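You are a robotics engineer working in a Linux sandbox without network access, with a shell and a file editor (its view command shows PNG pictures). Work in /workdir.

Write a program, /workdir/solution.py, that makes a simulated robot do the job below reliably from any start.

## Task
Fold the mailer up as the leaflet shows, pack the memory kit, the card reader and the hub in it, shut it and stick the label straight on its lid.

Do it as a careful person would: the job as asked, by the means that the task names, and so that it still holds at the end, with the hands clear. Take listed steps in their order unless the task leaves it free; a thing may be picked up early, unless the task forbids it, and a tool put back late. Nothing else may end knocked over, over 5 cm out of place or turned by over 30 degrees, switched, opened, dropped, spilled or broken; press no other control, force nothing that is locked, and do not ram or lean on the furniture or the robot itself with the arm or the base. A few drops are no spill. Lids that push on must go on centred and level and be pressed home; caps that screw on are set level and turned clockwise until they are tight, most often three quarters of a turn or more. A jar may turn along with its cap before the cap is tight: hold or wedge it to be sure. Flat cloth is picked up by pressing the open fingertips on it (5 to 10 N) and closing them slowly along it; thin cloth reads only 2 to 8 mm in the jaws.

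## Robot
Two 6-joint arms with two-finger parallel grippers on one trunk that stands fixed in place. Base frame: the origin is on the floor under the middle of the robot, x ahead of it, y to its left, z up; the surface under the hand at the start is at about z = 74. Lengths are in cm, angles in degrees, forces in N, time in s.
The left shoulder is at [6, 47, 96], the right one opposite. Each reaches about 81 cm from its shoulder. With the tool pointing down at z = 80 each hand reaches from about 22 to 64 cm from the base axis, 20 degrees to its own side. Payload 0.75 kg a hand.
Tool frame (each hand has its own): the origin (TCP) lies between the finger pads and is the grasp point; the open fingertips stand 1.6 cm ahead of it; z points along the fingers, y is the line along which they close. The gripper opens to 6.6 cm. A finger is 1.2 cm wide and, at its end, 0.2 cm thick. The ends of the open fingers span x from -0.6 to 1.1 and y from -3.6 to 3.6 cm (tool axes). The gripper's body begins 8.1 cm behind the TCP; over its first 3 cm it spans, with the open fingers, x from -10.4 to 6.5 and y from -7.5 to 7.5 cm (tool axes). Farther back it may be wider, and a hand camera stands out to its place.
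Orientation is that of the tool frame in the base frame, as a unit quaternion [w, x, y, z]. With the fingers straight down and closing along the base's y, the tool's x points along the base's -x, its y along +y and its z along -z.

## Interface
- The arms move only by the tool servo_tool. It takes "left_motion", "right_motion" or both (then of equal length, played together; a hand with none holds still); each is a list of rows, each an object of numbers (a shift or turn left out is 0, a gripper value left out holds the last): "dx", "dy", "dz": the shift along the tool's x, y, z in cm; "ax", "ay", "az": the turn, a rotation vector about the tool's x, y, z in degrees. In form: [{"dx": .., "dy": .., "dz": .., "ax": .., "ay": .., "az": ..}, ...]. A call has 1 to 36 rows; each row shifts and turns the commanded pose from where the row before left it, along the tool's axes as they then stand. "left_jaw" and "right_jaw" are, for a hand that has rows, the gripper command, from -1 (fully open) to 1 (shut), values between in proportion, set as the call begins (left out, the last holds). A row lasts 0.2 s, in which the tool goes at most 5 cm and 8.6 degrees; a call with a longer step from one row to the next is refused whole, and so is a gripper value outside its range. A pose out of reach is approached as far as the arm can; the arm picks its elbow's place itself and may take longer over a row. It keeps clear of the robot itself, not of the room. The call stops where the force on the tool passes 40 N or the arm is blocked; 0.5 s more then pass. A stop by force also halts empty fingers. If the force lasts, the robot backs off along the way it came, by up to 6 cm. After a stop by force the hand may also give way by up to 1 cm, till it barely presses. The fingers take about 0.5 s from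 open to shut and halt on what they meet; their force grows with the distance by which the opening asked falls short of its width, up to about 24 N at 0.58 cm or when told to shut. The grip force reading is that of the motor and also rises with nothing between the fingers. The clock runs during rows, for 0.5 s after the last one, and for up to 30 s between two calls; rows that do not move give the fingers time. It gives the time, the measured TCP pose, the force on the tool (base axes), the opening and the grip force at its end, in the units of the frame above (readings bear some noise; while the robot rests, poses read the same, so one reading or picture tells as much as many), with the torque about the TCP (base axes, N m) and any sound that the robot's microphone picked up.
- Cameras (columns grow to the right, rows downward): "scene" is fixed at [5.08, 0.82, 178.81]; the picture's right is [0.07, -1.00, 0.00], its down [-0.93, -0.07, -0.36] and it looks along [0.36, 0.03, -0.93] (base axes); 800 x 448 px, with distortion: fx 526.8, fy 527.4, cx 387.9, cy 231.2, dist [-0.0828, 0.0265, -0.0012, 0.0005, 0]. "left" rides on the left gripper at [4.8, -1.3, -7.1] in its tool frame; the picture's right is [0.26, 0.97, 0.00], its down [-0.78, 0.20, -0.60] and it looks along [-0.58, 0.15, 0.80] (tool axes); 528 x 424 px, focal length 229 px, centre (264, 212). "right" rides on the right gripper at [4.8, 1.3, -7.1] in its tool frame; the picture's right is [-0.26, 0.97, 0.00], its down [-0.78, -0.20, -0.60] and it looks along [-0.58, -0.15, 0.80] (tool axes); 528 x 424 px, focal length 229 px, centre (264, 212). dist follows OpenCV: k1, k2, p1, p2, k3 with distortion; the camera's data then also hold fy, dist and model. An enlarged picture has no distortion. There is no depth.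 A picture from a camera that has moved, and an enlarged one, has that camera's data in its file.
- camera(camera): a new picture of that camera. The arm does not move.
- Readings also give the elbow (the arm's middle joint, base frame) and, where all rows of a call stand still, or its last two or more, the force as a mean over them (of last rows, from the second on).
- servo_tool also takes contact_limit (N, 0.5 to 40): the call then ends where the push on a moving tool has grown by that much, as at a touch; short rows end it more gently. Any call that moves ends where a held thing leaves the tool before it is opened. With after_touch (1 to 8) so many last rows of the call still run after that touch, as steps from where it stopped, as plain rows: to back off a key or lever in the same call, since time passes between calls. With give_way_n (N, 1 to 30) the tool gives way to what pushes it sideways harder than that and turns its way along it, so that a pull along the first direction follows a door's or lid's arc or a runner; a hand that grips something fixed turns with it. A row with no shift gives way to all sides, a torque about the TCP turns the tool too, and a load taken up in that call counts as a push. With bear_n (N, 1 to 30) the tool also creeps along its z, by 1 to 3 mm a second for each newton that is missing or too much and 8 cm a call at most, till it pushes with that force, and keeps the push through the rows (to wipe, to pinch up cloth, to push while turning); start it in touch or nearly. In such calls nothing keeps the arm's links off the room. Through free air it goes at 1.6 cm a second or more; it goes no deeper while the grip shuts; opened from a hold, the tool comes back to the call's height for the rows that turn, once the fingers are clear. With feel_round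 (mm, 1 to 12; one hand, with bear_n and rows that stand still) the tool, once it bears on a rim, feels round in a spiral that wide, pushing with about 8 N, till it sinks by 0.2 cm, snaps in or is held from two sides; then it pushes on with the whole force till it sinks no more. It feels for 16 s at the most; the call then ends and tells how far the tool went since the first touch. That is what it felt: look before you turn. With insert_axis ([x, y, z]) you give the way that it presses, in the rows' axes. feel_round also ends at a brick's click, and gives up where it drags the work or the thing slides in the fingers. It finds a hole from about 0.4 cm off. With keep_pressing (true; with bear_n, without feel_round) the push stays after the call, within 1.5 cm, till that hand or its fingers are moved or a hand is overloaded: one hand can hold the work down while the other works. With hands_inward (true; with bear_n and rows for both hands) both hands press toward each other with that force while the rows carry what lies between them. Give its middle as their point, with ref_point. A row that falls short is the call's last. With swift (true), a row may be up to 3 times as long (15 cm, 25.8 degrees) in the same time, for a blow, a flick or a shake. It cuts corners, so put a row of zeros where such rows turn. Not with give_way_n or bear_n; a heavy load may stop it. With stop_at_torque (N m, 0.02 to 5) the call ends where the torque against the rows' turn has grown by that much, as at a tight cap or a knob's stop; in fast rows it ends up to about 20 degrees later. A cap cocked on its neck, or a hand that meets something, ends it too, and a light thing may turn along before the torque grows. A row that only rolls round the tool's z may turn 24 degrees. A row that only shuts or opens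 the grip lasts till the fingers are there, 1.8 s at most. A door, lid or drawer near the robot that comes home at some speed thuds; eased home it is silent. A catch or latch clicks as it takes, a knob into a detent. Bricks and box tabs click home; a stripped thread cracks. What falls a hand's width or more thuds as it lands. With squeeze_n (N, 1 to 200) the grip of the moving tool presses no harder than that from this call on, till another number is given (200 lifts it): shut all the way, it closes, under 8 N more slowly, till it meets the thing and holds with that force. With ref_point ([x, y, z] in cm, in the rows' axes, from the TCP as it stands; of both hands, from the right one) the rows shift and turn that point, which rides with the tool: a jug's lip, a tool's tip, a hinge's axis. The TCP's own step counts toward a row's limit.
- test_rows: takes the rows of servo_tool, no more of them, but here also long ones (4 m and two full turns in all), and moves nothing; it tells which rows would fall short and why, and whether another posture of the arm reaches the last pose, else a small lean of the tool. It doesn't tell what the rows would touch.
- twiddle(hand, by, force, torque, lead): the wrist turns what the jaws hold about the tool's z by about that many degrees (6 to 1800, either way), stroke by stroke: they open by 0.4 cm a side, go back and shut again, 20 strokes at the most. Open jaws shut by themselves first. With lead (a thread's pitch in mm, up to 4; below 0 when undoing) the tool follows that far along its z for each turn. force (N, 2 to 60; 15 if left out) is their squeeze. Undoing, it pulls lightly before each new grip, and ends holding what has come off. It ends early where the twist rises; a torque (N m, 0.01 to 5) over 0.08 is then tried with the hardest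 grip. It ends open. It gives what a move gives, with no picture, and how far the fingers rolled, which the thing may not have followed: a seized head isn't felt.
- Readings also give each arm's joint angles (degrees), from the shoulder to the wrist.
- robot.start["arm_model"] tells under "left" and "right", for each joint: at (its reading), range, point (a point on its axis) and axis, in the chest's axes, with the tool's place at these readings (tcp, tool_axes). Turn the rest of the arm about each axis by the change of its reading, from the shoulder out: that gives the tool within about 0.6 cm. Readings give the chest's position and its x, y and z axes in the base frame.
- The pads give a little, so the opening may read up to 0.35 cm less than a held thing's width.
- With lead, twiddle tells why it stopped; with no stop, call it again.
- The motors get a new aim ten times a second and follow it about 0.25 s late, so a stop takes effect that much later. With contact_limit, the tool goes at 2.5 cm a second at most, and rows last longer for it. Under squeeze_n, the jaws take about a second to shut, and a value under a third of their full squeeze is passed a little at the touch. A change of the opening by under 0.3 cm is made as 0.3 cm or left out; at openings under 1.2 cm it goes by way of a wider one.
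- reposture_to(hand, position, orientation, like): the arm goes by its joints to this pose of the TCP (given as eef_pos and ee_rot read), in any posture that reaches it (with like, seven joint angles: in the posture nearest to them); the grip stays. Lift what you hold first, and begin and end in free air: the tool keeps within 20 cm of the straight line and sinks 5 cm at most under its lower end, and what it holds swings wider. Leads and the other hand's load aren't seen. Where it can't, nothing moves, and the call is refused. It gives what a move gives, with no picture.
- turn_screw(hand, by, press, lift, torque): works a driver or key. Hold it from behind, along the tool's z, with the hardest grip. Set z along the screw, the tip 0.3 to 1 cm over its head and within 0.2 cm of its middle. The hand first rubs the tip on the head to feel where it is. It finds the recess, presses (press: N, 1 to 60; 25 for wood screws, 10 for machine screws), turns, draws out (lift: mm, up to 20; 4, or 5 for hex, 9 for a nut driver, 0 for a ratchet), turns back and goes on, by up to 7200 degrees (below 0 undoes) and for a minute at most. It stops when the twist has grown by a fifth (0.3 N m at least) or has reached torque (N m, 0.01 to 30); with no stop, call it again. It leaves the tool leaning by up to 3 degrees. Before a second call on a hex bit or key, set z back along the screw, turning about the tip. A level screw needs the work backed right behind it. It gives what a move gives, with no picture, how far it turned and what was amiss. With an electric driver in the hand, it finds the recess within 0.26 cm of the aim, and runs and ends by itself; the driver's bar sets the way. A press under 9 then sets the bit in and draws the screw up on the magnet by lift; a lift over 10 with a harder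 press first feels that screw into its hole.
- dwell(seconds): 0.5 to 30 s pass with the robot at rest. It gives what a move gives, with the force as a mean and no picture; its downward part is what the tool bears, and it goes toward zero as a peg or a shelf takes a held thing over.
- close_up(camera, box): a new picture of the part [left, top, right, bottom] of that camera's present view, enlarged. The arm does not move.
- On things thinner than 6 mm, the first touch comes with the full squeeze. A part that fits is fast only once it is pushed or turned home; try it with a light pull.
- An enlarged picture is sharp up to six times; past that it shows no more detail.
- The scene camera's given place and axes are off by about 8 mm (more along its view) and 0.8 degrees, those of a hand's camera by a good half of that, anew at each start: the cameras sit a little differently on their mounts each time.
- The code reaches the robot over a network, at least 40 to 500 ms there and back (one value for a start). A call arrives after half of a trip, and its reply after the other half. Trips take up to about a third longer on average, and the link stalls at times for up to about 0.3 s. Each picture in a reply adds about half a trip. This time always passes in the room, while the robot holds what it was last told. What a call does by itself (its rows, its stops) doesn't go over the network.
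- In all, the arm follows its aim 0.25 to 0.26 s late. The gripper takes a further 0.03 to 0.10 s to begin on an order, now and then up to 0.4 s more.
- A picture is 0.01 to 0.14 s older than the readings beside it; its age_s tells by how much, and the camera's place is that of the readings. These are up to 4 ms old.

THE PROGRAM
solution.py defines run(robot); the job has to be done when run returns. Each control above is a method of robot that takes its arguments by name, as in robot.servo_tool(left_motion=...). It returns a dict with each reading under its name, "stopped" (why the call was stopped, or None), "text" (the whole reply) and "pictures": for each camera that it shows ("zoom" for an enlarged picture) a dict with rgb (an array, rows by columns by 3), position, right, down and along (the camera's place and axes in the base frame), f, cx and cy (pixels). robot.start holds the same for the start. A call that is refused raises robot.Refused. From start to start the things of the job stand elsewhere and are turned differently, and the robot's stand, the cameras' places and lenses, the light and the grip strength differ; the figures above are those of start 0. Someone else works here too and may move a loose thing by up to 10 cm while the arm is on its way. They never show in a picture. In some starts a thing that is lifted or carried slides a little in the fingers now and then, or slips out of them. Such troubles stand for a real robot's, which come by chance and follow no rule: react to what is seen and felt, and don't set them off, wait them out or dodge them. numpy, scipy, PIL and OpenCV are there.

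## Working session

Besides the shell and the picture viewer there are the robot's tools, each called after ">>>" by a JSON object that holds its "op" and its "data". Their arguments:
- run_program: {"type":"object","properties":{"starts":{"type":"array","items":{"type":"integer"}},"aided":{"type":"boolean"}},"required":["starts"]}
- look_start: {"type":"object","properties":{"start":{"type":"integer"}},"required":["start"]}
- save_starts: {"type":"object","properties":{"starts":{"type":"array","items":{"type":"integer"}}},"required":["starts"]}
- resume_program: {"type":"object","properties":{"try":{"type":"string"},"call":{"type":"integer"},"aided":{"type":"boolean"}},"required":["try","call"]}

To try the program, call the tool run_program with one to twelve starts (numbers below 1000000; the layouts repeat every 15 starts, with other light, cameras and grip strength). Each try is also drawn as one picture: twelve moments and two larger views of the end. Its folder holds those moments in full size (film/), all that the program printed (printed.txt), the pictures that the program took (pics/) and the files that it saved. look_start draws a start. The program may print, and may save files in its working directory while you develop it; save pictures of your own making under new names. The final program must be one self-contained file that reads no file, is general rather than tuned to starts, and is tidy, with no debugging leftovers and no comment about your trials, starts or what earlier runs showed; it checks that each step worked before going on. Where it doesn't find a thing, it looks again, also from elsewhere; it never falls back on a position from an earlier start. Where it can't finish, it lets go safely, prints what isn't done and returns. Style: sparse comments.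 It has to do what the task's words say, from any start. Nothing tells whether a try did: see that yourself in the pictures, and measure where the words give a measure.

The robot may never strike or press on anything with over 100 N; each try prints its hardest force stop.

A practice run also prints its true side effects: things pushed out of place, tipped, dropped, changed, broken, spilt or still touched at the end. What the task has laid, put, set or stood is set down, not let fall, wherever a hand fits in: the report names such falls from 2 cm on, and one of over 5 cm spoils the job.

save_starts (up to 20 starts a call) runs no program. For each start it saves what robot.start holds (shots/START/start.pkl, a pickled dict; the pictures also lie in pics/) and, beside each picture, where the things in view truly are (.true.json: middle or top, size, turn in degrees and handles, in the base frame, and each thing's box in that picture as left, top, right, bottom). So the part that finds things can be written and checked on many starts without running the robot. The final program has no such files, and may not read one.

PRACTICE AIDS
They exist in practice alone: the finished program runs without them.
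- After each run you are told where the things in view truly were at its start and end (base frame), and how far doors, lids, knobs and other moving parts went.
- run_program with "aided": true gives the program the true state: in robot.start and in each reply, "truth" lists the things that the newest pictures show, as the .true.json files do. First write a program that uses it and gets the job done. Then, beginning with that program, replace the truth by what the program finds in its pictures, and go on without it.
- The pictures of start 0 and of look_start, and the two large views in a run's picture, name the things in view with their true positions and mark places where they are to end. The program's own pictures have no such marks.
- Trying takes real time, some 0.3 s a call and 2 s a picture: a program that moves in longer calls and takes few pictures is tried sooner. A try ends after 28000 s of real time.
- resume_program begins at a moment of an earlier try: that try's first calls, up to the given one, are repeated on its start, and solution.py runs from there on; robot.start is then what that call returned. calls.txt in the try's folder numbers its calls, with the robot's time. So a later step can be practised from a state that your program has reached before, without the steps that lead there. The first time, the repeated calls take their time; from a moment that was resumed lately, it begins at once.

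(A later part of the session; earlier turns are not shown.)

```bash
cd /workdir/dev && cat vis.py match.py mot.py
```

```text
TABLE=74.
def ramp(x,a,b): return np.clip((x-a)/(b-a),0,1)
class View:
    """A white-balanced picture with its camera; fix is a turn and a shift that correct the camera's place."""
    def __init__(s,pic,gain=1,sd=(.8,.8)):
        s.pic=pic; s.pos0=s.pivot=np.array(pic['position'],float); s.fix=np.zeros(6); s.sd=np.repeat(sd,3); s.cache={}
        u,_,vt=np.linalg.svd(np.array([pic['right'],pic['down'],pic['along']],float).T); s.R0=u@vt
        im=(cv2.GaussianBlur(pic['rgb'].astype(np.float32),(0,0),.8)+8)*np.float32(gain)
        s.red=np.log(im[...,0]/im[...,1]); s.blue=np.log(im[...,2]/im[...,1]); s.im=im-8; s.shape=im.shape[:2]
        s.lit=ramp(s.im.max(2),28,42); s.mat=ramp(s.red,-.03,-.08)*ramp(s.red,-.6,-.45)*ramp(s.blue,.12,.05)*s.lit
        greens=s.im[...,1][(s.red<-.09)&(s.im[...,1]>90)]; s.level=np.percentile(greens,75) if len(greens)>3000 else 160
    def maps(s,colours):
        if colours not in s.cache: s.cache[colours]=[m.astype(np.float32) for m in colours(s)]
        return s.cache[colours]
    def place(s,fix=None):
        fix=s.fix if fix is None else fix; S=cv2.Rodrigues(np.radians(fix[:3]))[0]
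        return s.pivot+S@(s.pos0-s.pivot)+fix[3:],S@s.R0
    def local(s,P,fix=None):
        p,R=s.place(fix); return (P-p)@R
    def pixel(s,Q):
        c=s.pic; z=np.maximum(Q[...,2],.5); x,y=Q[...,0]/z,Q[...,1]/z
        if 'dist' in c:
            k1,k2,p1,p2,k3=c['dist']; r=np.minimum(x*x+y*y,1.5); k=1+r*(k1+r*(k2+r*k3))
            x,y=x*k+2*p1*x*y+p2*(r+2*x*x),y*k+p1*(r+2*y*y)+2*p2*x*y
        return np.stack([c['cx']-.5+c['f']*x,c['cy']-.5+c.get('fy',c['f'])*y],-1)
    def project(s,P,fix=None): return s.pixel(s.local(P,fix))
    def sample(s,im,px):
        px=np.asarray(px,np.float32); q=px.reshape(len(px),-1,2)
        return cv2.remap(im,q[...,0],q[...,1],cv2.INTER_LINEAR).reshape(px.shape[:-1]+im.shape[2:])
    def fill(s,mask,P,value=1):
        Q=s.local(P); near=Q[:,2]<1
        if near.all(): return
        if near.any():
            a,b=Q[near][:,None],Q[~near][None]
            Q=np.vstack([Q[~near],(a+(b-a)*((1-a[...,2])/(b[...,2]-a[...,2]))[...,None]).reshape(-1,3)])
        cv2.fillConvexPoly(mask,cv2.convexHull(np.int32(np.round(s.pixel(Q)*8))),value,shift=3)
def white_balance(pic):
    """The gains that give the mat its usual green in this camera."""
    v=View(pic); Q=v.local(np.array([(x,y,TABLE) for x in range(22,60) for y in range(-45,56)])); px=v.pixel(Q[Q[:,2]>5])
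    green,red,blue=(v.sample(im,px) for im in(v.im[...,1],v.red,v.blue)); lit=green>80
    mat=lit&(np.abs(red-np.percentile(red[lit],20))<.04)
    return np.exp([-.145-np.median(red[mat]),0,-.08-np.median(blue[mat])])
def card_colours(v):
    """How much each pixel looks like the thing, how much like its background, and a signal that falls across its edge."""
    card=ramp(v.red,-.02,.03)*ramp(v.red,.55,.45)*ramp(v.blue,-.04,-.09)*ramp(v.blue,-.75,-.6)*v.lit
    return card,v.mat,v.im[...,0]-v.im[...,1]
def hues(v):
    red=ramp(v.red,.25,.38)*ramp(v.red+v.blue,.15,.28); blue=ramp(v.blue,.13,.24)*ramp(v.red,0,-.1); bright=v.im[...,1]/v.level
    yellow=ramp(v.blue+2*v.red,-.12,-.24)*ramp(v.blue,-.22,-.32)*ramp(v.red,-.1,-.04)*ramp(bright,.45,.6)
    cyan=ramp(v.red,-.19,-.27)*ramp(v.blue,-.03,.02)*ramp(v.blue,.24,.15)*ramp(bright,.7,.9)
    return red*v.lit,blue*v.lit,np.maximum(yellow,cyan)
def item_colours(v):
    vivid=np.max(v.maps(hues),0); return vivid,(1-vivid)*ramp(v.im[...,1],45,60),np.ptp(v.im,axis=2)
def label_colours(v):
    white=ramp(v.im.min(2)/v.level,.95,1.08)*ramp(np.hypot(v.red,v.blue),.13,.08)
    return white,(1-white)*ramp(v.im[...,1],45,60),v.im.min(2)
def tray_colours(v): return 1-v.mat,v.mat,v.im[...,0]-v.im[...,1]
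class Shape:
    """Flat parts of one thickness, to be matched with their outline in pictures."""
    def __init__(s,parts,thick,colours):
        s.parts=[np.array(p,float) for p in parts]; s.thick=thick; s.colours=colours; edges=[]
        for i,A in enumerate(s.parts):
            for a,b in zip(A,np.roll(A,-1,0)):
                L=np.linalg.norm(b-a); k=max(1,int(L/.45)); t=(b-a)/L; o=np.array([t[1],-t[0]]); o*=np.sign(o@(a-A.mean(0)))
                edges+=[(i,*(a+(b-a)*(j+.5)/k),*t,*o) for j in range(k)]
        s.edges=np.array(edges)
    def frames(s,st): return (Rz(st['yaw'])@Rv([st.get('roll',0),st.get('pitch',0),0]))[None],np.array([[st['x'],st['y'],st['z']]])
    def mask(s,view,st):
        mask=np.zeros(view.shape,np.uint8)
        for A,R,t in zip(s.parts,*s.frames(st)): view.fill(mask,np.array([(u,v,w) for u,v in A for w in(0,s.thick)])@R.T+t)
        return mask
    def outline(s,view,st):
        R,t=s.frames(st); E=s.edges; i=E[:,0].astype(int); z=np.zeros((len(i),1))
        def world(p): return np.einsum('nij,nj->ni',R[i],p)+t[i]
        p=np.hstack([E[:,1:3],z+s.thick/2]); Q=view.local(world(p)); px=view.pixel(Q)
        d=view.project(world(p+.1*np.hstack([E[:,3:5],z])))-px
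        n=np.c_[d[:,1],-d[:,0]]/(np.linalg.norm(d,axis=1)[:,None]+1e-9)
        n*=np.sign(((view.project(world(p+.1*np.hstack([E[:,5:7],z])))-px)*n).sum(1)+1e-9)[:,None]
        p[:,2]+=s.thick/2*np.sign(((view.project(world(p+[0,0,.1]))-px)*n).sum(1)); px=view.project(world(p))
        mask=s.mask(view,st).astype(np.float32); h,w=mask.shape
        ok=(Q[:,2]>2)&(px>3).all(1)&(px<[w-4,h-4]).all(1)&(view.sample(mask,px[:,None]+n[:,None]*np.array([2,3.5])[:,None]).max(1)<.3)
        return i[ok],p[ok],px[ok],n[ok],Q[ok,2]/view.pic['f']
    def find_edges(s,view,px,n,reach):
        k=np.arange(-reach-4,reach+5.); line=px[:,None]+n[:,None]*k[:,None]; j=np.arange(4,len(k)-4); r=np.arange(len(px))
        inside,outside,signal=(view.sample(im,line) for im in view.maps(s.colours))
        score=np.minimum((inside[:,j-2]+inside[:,j-3])/2,(outside[:,j+2]+outside[:,j+3])/2)
        best=((score>.6)*((signal[:,j-1]-signal[:,j+1])+30)/(1+(k[j]/reach)**2*2)).argmax(1)
        w=best[:,None]+4+np.arange(-2,3); g=np.maximum(signal[r[:,None],w-1]-signal[r[:,None],w+1],0)**2+1e-6
        return (g*k[w]).sum(1)/g.sum(1),score[r,best]>.6
    def fit(s,views,st,sd,reaches=(16,10,6,4,3)):
        """Fits the entries of st named in sd, and the views' fixes, to the outline."""
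        keys=list(sd); st={**dict.fromkeys(keys,0.),**st}; m=len(keys)
        x0=np.r_[[st[k] for k in keys],np.concatenate([v.fix for v in views])]; x=x0.copy()
        prior=np.r_[[sd[k] for k in keys],np.concatenate([v.sd for v in views])]
        def state(x): return {**st,**dict(zip(keys,map(float,x)))}
        def residual(x):
            R,t=s.frames(state(x))
            return np.concatenate([((v.project(np.einsum('nij,nj->ni',R[i],p)+t[i],x[m+6*k:m+6*k+6])-px)*n).sum(1)/noise for k,(v,(i,p,px,n,noise)) in enumerate(zip(views,found))])
        for reach in reaches:
            found=[]; total=0
            for v in views:
                i,p,px,n,size=s.outline(v,state(x)); total+=len(i)
                d,ok=s.find_edges(v,px,n,reach) if len(i) else (np.zeros(0),np.zeros(0,bool))
                found.append((i[ok],p[ok],(px+n*d[:,None])[ok],n[ok],np.hypot(.5,.04/size[ok])))
            r=residual(x); J=np.array([(residual(x+e)-r)/.01 for e in np.eye(len(x))*.01]).T; dx=np.zeros(len(x))
            for _ in range(6):
                w=1/(1+((r+J@dx)/(reach/2.5))**2)/(reach/3)**2/4
                H=J.T@(J*w[:,None])+np.diag(prior**-2.); dx=-np.linalg.solve(H,J.T@(w*r)+(x-x0)/prior**2)
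            x+=dx
            for k,v in enumerate(views): v.fix=x[m+6*k:m+6*k+6].copy()
        r=residual(x); hits=int((np.abs(r)<2).sum())
        return state(x),dict(hits=hits,share=hits/max(total,1),rms=np.sqrt(np.mean(np.minimum(r*r,9))) if len(r) else 9,sd=dict(zip(keys,np.sqrt(np.diag(np.linalg.inv(H))))),found=found)
    def search(s,views,st,span,turn,step=1.):
        """The best place on a grid about st: the thing's colour inside the outline, the background's outside."""
        c=np.array([st['x'],st['y'],TABLE]); R,t=s.frames(st); probes=[]
        for v in views:
            i,p,px,n,_=s.outline(v,st); k=slice(None,None,max(1,len(i)//90)); inside,outside,_=v.maps(s.colours)
            if not len(i): continue
            P=(np.einsum('nij,nj->ni',R[i],p)+t[i])[k]; d=n[k]@v.place()[1][:,:2].T*.7*step
            probes.append((v,inside-outside,np.vstack([P-d,P+d])-c,np.repeat([1.,-1],len(P))))
        if not probes: return st
        g=np.arange(-span,span+.01,step); shifts=np.array([(x,y,0) for x in g for y in g]); best=(-1e9,0,0)
        for a in np.arange(-turn,turn+.01,3*step):
            score=sum(v.sample(im,v.project((P@Rz(a).T+c)[None]+shifts[:,None]))@sign for v,im,P,sign in probes)
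            best=max(best,(score.max(),a,score.argmax()))
        return {**st,'x':st['x']+shifts[best[2],0],'y':st['y']+shifts[best[2],1],'yaw':st['yaw']+best[1]}
class Slab(Shape):
    def __init__(s,size,colours,hue=None):
        s.half=np.array(size[:2])/2; s.hue=hue; super().__init__([s.half*[(-1,-1),(1,-1),(1,1),(-1,1)]],size[2],colours)
    def locate(s,views,z,xs,ys,cell=.4):
        """Where in the given ranges of x and y the slab lies flat with its foot at z, and how well it shows."""
        x,y=np.meshgrid(np.arange(xs[0]-16,xs[1]+16,cell),np.arange(ys[0]-16,ys[1]+16,cell),indexing='ij'); own=ring=seen=0; best=(-9,0,0)
        for v in views:
            Q=v.local(np.stack([x,y,x*0+z+s.thick*.8],-1)); px=np.where(Q[...,2:]>2,v.pixel(Q),-9); inside,outside,_=v.maps(s.colours)
            own=own+v.sample(inside if s.hue is None else v.maps(hues)[s.hue],px); ring=ring+v.sample(inside,px); seen=seen+v.sample(inside+outside,px)
        grid=np.stack(np.meshgrid(*[np.arange(-15,15.01,cell)]*2,indexing='ij'),-1); allowed=(x>xs[0])&(x<xs[1])&(y>ys[0])&(y<ys[1])
        for yaw in range(-180,0,4):
            d=(np.abs(grid@Rz(yaw)[:2,:2])-s.half).max(2); kernels=[np.float32(k/k.sum()) for k in((d<0)&(d>-1.2),(d>.2)&(d<1.6))]
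            score=np.where(allowed,cv2.filter2D(own/np.maximum(seen,1),-1,kernels[0])-cv2.filter2D(ring/np.maximum(seen,1),-1,kernels[1]),-9)
            best=max(best,(score.max(),yaw,score.argmax()))
        return dict(x=x.flat[best[2]],y=y.flat[best[2]],z=z,yaw=best[1]),best[0]
class Mailer(Shape):
    def __init__(s):
        super().__init__([p[3] for p in PANELS.values()],.3,card_colours); u,v=np.abs(s.edges[:,1]),s.edges[:,2]
        s.corners=[np.array([(u,v,w) for u,v in A for w in(0,.3)]) for A in s.parts]
        s.edges=s.edges[~((u>22.6)&(np.abs(np.abs(v)-2.8)<1.2)|(v<-11.7)&(u<1.3))]
    def frames(s,st):
        G=Rz(st['yaw']); c=np.array([st['x'],st['y'],TABLE]); T=panel_frames(st)
        return np.array([G@T[n][0] for n in PANELS]),np.array([G@T[n][1]+c for n in PANELS])
class Sketch:
    """A coarse copy of a view, to score how well a folded mailer explains its colours and shades."""
    def __init__(s,view,k=4):
        def small(im): return cv2.resize(im.astype(np.float32),None,fx=1/k,fy=1/k,interpolation=cv2.INTER_AREA)
        card,mat,_=view.maps(card_colours); green=np.maximum(view.im[...,1],20); s.view=view; s.k=k
        s.card=small(card); s.ground=small(np.maximum(mat,(1-card)*ramp(green/view.level,.6,.8))); s.shade=small(card*np.log(green))/(s.card+1e-3)
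        y,x=(np.indices(s.card.shape,np.float32)+.5)*k; s.x=(x-view.pic['cx'])/view.pic['f']; s.y=(y-view.pic['cy'])/view.pic['f']
        s.layers={}; s.eye=view.place()
    def layer(s,i,R,t):
        key=i,R.tobytes(),t.tobytes()
        if key not in s.layers:
            R,t=s.eye[1].T@R,(t-s.eye[0])@s.eye[1]; Q=MAILER.corners[i]@R.T+t; px=(s.view.pixel(Q)+.5)/s.k-.5
            mask=np.zeros(s.card.shape,np.uint8); cv2.fillConvexPoly(mask,cv2.convexHull(np.int32(px*16)),1,shift=4)
            at=np.flatnonzero(mask); n=R[:,2]/(R[:,2]@t+.15+1e-6)
            s.layers[key]=at,np.clip(n[0]*s.x.flat[at]+n[1]*s.y.flat[at]+n[2],1/Q[:,2].max(),1/max(Q[:,2].min(),1))
        return s.layers[key]
    def misfit(s,frames):
        """The pixels on the wrong side of the outline, and the spread of shades within each panel."""
        near=np.zeros(s.card.size,np.float32); part=np.zeros(s.card.size,np.intp)
        for i,(R,t) in enumerate(zip(*frames)):
            at,z=s.layer(i,R,t); front=z>near[at]; at=at[front]; near[at]=z[front]; part[at]=i+1
        at=np.flatnonzero(part); part=part[at]; card,shade=s.card.flat[at],s.shade.flat[at]
        mean=np.bincount(part,card*shade)/(np.bincount(part,card)+1e-3)
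        return s.card.sum()-card.sum()+s.ground.flat[at].sum()+card@np.minimum(np.abs(shade-mean[part])*1.5,.8)
MAILER=Mailer(); LABEL=Slab((6,8,0),label_colours); TRAY=Slab((17,24,.8),tray_colours)
ITEMS={'memory kit':Slab((14,4.6,1.6),item_colours,0),'card reader':Slab((11,5,1.6),item_colours,1),'hub':Slab((12,4,1.6),item_colours,2)}
FINGER=np.array([[1.59,1.56,-2],[.81,.04,1.68],[-.17,0,1.6],[-1.42,.33,-2]])
def finger_outline(width):
    out=[]
    for side in(1,-1):
        for a,b,n,t0,t1 in zip(FINGER,FINGER[1:],(16,5,16),(0,.15,0),(1,.9,1)):
            out+=[[*((a+(b-a)*t+[0,width/2,0])*[1,side,1]),*((b-a)*[1,side,1]),side] for t in t0+(t1-t0)*(np.arange(n)+.5)/n]
    return np.array(out)
MOUNT_SD=np.repeat([.4,.5],3)
def fit_mount(view,grey,eye,width):
    """How the hand camera sits on the gripper, from the open fingers' dark outline; returns the fix and its residual function."""
    S=finger_outline(width); x=np.zeros(6); r=np.arange(len(S))
    proj=lambda x,P:view.pixel((P-eye[0]-x[3:])@Rv(x[:3])@eye[1])
    for reach in(44,36,30,20,12,8,5,3):
        px=proj(x,S[:,:3]); t=proj(x,S[:,:3]+.01*S[:,3:6])-px; n=np.c_[-t[:,1],t[:,0]]*S[:,6:]; n/=np.linalg.norm(n,axis=1)[:,None]
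        k=np.arange(-reach-4,reach+5.); g=view.sample(grey,px[:,None]+n[:,None]*k[:,None]); j=np.arange(4,len(k)-4)
        step=(g[:,j+2]-g[:,j-2])*(g[:,j-3]<75)*(g[:,j+3]>85); best=(step/(1+(k[j]/reach)**2)).argmax(1)
        w=best[:,None]+4+np.arange(-2,3); e=np.maximum(g[r[:,None],w+1]-g[r[:,None],w-1],0)**2+1e-6
        ok=step[r,best]>35; px=px+n*((e*k[w]).sum(1)/e.sum(1))[:,None]
        res=lambda x,ok=ok,px=px,n=n:((proj(x,S[ok,:3])-px[ok])*n[ok]).sum(1)/.7
        x=least_squares(lambda x:np.r_[res(x),x/MOUNT_SD],x,loss='soft_l1',f_scale=reach/3,max_nfev=8).x
    return x,res
RANGES=dict(front=(0,96),back=(0,96),lid=(-60,96),flap=(0,104),outer=(0,92),top=(-10,96),inner=(0,110),ear=(-72,112),wing=(0,120))
def usual_folds():
    """Groups of hinges and the angles at which they are apt to rest together."""
    out=[dict(back=b,lid=l) for b,l in((0,0),(0,20),(4,45),(30,45),(60,0),(70,-36),(86,-38),(90,50),(90,90))]
    out+=[dict(front=f,earFL=e,earFR=e) for f,e in((0,0),(45,0),(70,0),(86,-8),(92,-35))]
    return out+[{'outer'+n:a,'top'+n:b,'inner'+n:c} for n in'LR' for a,b,c in((0,0,0),(0,0,14),(0,0,35),(33,0,18),(50,5,30),(52,30,45),(52,55,60),(70,70,80),(90,85,95))]
def match_folds(views,before,expected):
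    """The mailer's place and the angles of its hinges; those that the pictures leave open stay as expected."""
    hoped={**before,**expected}; start=[v.fix.copy() for v in views]
    def refine(st,slack,reaches):
        for v,fix in zip(views,start): v.fix=fix.copy()
        return MAILER.fit(views,st,dict(x=1,y=1,yaw=3,**{k:slack/(4 if k[:3]=='top' else 1) for k in HINGES}),reaches)
    def cost(st):
        frames=MAILER.frames(st)
        return sum(k.misfit(frames) for k in sketches)+sum(min(abs(st[k]-hoped[k])*1.5,abs(st[k]-before[k])*1.5+10,40) for k in HINGES)
    sketches=[Sketch(v) for v in views]
    st=min([hoped]+[refine(MAILER.search(views,g,span,turn),2,(16,10,6,4))[0] for g,span,turn in((hoped,2,12),(hoped,12,39))],key=cost)
    for _ in range(2):
        st=refine(st,3,(10,6,4))[0]; sketches=[Sketch(v) for v in views]
        for change in usual_folds(): st=min(st,{**st,**change},key=cost)
        for k in HINGES:
            low,high=RANGES[k.rstrip('FBLR')]; children=[n for n in HINGES if PANELS[n][0]==k and n[:3] in('lid','top','inn','fla')]
            st=min([st]+[{**st,k:a} for a in np.linspace(low,high,17)],key=cost)
            st=min([{**st,k:st[k]+d,**{n:st[n]-d*follow for n in children}} for d in(0,-6,-3,3,6) for follow in(0,1) if low-1<st[k]+d<high+1 or not d],key=cost)
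    return refine(st,4,(6,4,3))[0]
FRICTION=np.array([.3,.58,.53,.28,.18,.36])
STIFF=np.radians([71,250,240,60,75,16])
HANDS=('left','right')
SIDE={'left':-1,'right':1}
class Stuck(Exception): pass
class Arm:
    def __init__(s,name,start):
        s.name=name; s.model=Chain(start['arm_model'][name],np.array(start['chest position'])); s.chain=s.model
        s.read(start); s.aim=s.q.copy(); s.slip=np.array([0,-1.,0,0,0,0]); s.force=np.zeros(3); s.tip=np.array([.32,0,1.6])
        s.cmd=s.model.fk(s.command(s.aim))
        v=View(start['pictures'][name]); p,R=s.model.fk(s.q); s.eye=R.T@(v.pos0-p),R.T@v.R0; s.fix=np.zeros(15)
    def corrected(s,fix):
        c=copy.copy(s.model); c.at=c.at-fix[:6]; c.point=c.point+fix[12:]; c.tcp=c.tcp+fix[12:]; return c
    def camera(s,q,fix=None):
        fix=s.fix if fix is None else fix; p,R=s.corrected(fix).fk(q)
        return p+R@(s.eye[0]+fix[9:12]),R@Rv(fix[6:9])@s.eye[1],p
    def read(s,r):
        q=np.array(r[s.name+'_joint angles'])[[0,1,3,4,5,6]]
        s.raw=np.array(r[s.name+'_eef_pos']),qR(r[s.name+'_ee_rot'])
        s.q=.5*(q+s.model.ik(s.raw,q)); s.width=r[s.name+'_grip_width']
    def command(s,q):
        p,R,pts,axs=s.model.frames(q)
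        def torque(x,f,n=6): return np.einsum('ij,ij->i',np.cross(x-pts,f),axs)/100*(np.arange(6)<n)
        sag=torque(pts[2],[0,0,-4.],2)+torque(pts[4],[0,0,-5.],4)+torque(p-12*R[:,2],[0,0,-1.])
        return q+FRICTION*s.slip+(torque(p+R@s.tip,s.force)-sag)/STIFF
    def step(s,pose,force):
        q=s.chain.ik(pose,s.aim); s.slip=np.clip(s.slip+(q-s.aim)/.12,-1,1); s.aim=q; s.force=force
        return s.model.fk(s.command(q))
    def row(s,to):
        p,R=s.cmd; s.cmd=to
        return dict(zip(('dx','dy','dz','ax','ay','az'),map(float,(*(R.T@(to[0]-p)),*rv(R.T@to[1])))))
    def pose(s): return s.chain.fk(s.aim)
    def now(s): return s.chain.fk(s.q)
def line(a,b,n):
    d=rv(a[1].T@b[1]); return [(a[0]+(b[0]-a[0])*t,a[1]@Rv(d*t)) for t in np.arange(1,n+1)/n]
def steps(a,b,step): return np.linspace(a,b,int(np.ceil(abs(b-a)/step))+1)[1:]
class Bot:
    """Moves the fingertips through points given in the mailer's frame."""
    clicks=0; carrying=False
    def __init__(s,robot):
        s.robot=robot; s.r=robot.start; s.arm={h:Arm(h,s.r) for h in HANDS}; s.st=dict(x=36.,y=4.,yaw=-90.,**dict.fromkeys(HINGES,0.)); s.scene_fix=np.zeros(6)
        s.scene=s.r['pictures']['scene']; s.gain={k:white_balance(pic) for k,pic in s.r['pictures'].items()}; s.held={}; s.frame()
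    def frame(s,st=None):
        st=st or s.st; s.c=np.array([st['x'],st['y'],TABLE]); s.G=Rz(st['yaw'])
    def play(s,paths,forces,jaw=None,free=False,**kw):
        todo={h:[s.arm[h].step((s.c+s.G@(p-R@s.arm[h].tip),s.G@R),f) for (p,R),f in zip(v,forces[h])] for h,v in paths.items()}; tries=0
        while any(todo.values()):
            last={h:s.arm[h].cmd for h in todo}; cmds={h:[] for h in todo}
            for to in zip(*todo.values()):
                n=max(max(np.linalg.norm(b[0]-a[0])/4.8,np.linalg.norm(rv(a[1].T@b[1]))/8.4,1) for a,b in zip(last.values(),to))
                for h,b in zip(todo,to): cmds[h]+=line(last[h],b,int(np.ceil(n))); last[h]=b
            before={h:a.cmd for h,a in s.arm.items()}
            s.r=s.robot.servo_tool(**{h+'_motion':[s.arm[h].row(c) for c in v[:36]] for h,v in cmds.items()},**{h+'_jaw':float(np.clip(1-w/3.3,-1,1)) for h,w in(jaw or {}).items()},**kw)
            stop=s.r['stopped']; s.clicks+=s.r['text'].count('click'); todo={h:v[36:] for h,v in cmds.items()}
            for a in s.arm.values(): a.read(s.r)
            if not stop: continue
            for a in s.arm.values(): a.cmd=a.raw
            tries+=1
            if s.carrying or 'left the tool' not in s.r['text'] or tries>3:
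                for a in s.arm.values(): a.aim=a.q.copy(); a.force=np.zeros(3)
                return stop
            k=int(re.search(r'stopped in row (\d+)',s.r['text'] +'stopped in row 1').group(1))-1; n=len(next(iter(cmds.values())))
            todo={h:[cmds[h][i] if h in cmds else before[h] for i in[k,*range(k,n)]] for h in HANDS}
        if free:
            for h in paths:
                a=s.arm[h]; a.cmd=a.model.fk(a.command(a.aim)+.6*(a.q-a.aim)*(np.abs(a.slip)>.99))
    def at(s,h,real=False):
        a=s.arm[h]; p,R=a.now() if real else a.pose(); return s.G.T@(p+R@a.tip-s.c),s.G.T@R
    def lag(s,h): return s.at(h,True)[0]-s.at(h)[0]
    def tip(s,**t):
        for h,y in t.items(): s.arm[h].tip=np.array([.32,y,1.6])
    def mv(s,step=3.,jaw=None,force={},free=False,turn=6.,kw={},rows=2,**to):
        to={h:v if isinstance(v,list) else [v] for h,v in to.items()}
        segs=max(map(len,to.values())); cur={h:s.at(h) for h in to}; paths={h:[] for h in to}
        for i in range(segs):
            nxt={h:v[min(i,len(v)-1)] for h,v in to.items()}
            nxt={h:(cur[h][0] if p is None else np.array(p,float),cur[h][1] if R is None else R) for h,(p,R) in nxt.items()}
            n=max(max(np.linalg.norm(nxt[h][0]-cur[h][0])/step,np.linalg.norm(rv(cur[h][1].T@nxt[h][1]))/turn,1 if segs>1 else rows) for h in to)
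            for h in to: paths[h]+=line(cur[h],nxt[h],int(np.ceil(n)))
            cur=nxt
        forces={}
        for h,v in paths.items():
            f0=s.arm[h].force; f1=s.G@np.array(force[h],float) if h in force else f0
            forces[h]=[f0+(f1-f0)*min(1,(k+1)/min(len(v),4)) for k in range(len(v))]
        return s.play(paths,forces,jaw,free,**kw)
    def path(s,A,jaw=None,**fn):
        P={h:[f(a) for a in A] for h,f in fn.items()}
        return s.play({h:[(np.array(p[0],float),p[1]) for p in v] for h,v in P.items()},{h:[s.G@np.array(p[2],float) for p in v] for h,v in P.items()},jaw)
    def press(s,**f): return s.mv(rows=4,force=f,**{h:(None,None) for h in f})
    def grip(s,**j): return s.mv(rows=3,jaw=j,**{h:(None,None) for h in j})
    def land(s,**to):
        for z in (4,1.2): s.mv(free=True,step=2 if z==4 else 1,**{h:(np.add(p,[0,0,z]),R) for h,(p,R) in to.items()})
        return s.mv(step=.4,**to)
    def feel(s,h,p,R):
        p=np.array([p[0],p[1],0.]); a=s.arm[h]; s.land(**{h:(p+[0,0,.3],R)})
        for z in(-.2,-.5,-.8):
            s.mv(step=.15,force={h:(0,0,-4)},**{h:(p+[0,0,z],R)})
            if s.lag(h)[2]>.15: break
        dz=s.at(h,True)[0][2]; a.fix[14]-=dz; a.chain=a.corrected(a.fix)
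        s.mv(force={h:(0,0,-1)},**{h:(p,R)})
    def hand_view(s,h,sd=(.3,.15)):
        a=s.arm[h]; r=s.robot.camera(camera=h); v=View(r['pictures'][h],s.gain[h],sd); v.q=a.q.copy()
        v.pos0,v.R0,v.pivot=a.camera(v.q); return v
    def scene_view(s,P=None,size=None,sd=(.1,.1)):
        if P is None: pic=s.robot.camera(camera='scene')['pictures']['scene']
        else:
            v=View(s.scene); v.fix=s.scene_fix; x,y=v.project(np.array(P,float)); H,W=v.shape
            h=min(v.pic['f']*size/v.local(P)[2]/2,H/2); w=h*W/H; x=np.clip(x,w,W-w); y=np.clip(y,h,H-h)
            pic=s.robot.close_up(camera='scene',box=[int(x-w),int(y-h),int(x+w),int(y+h)])['pictures']['zoom']
        v=View(pic,s.gain['scene'],sd); v.fix=s.scene_fix.copy(); return v
```

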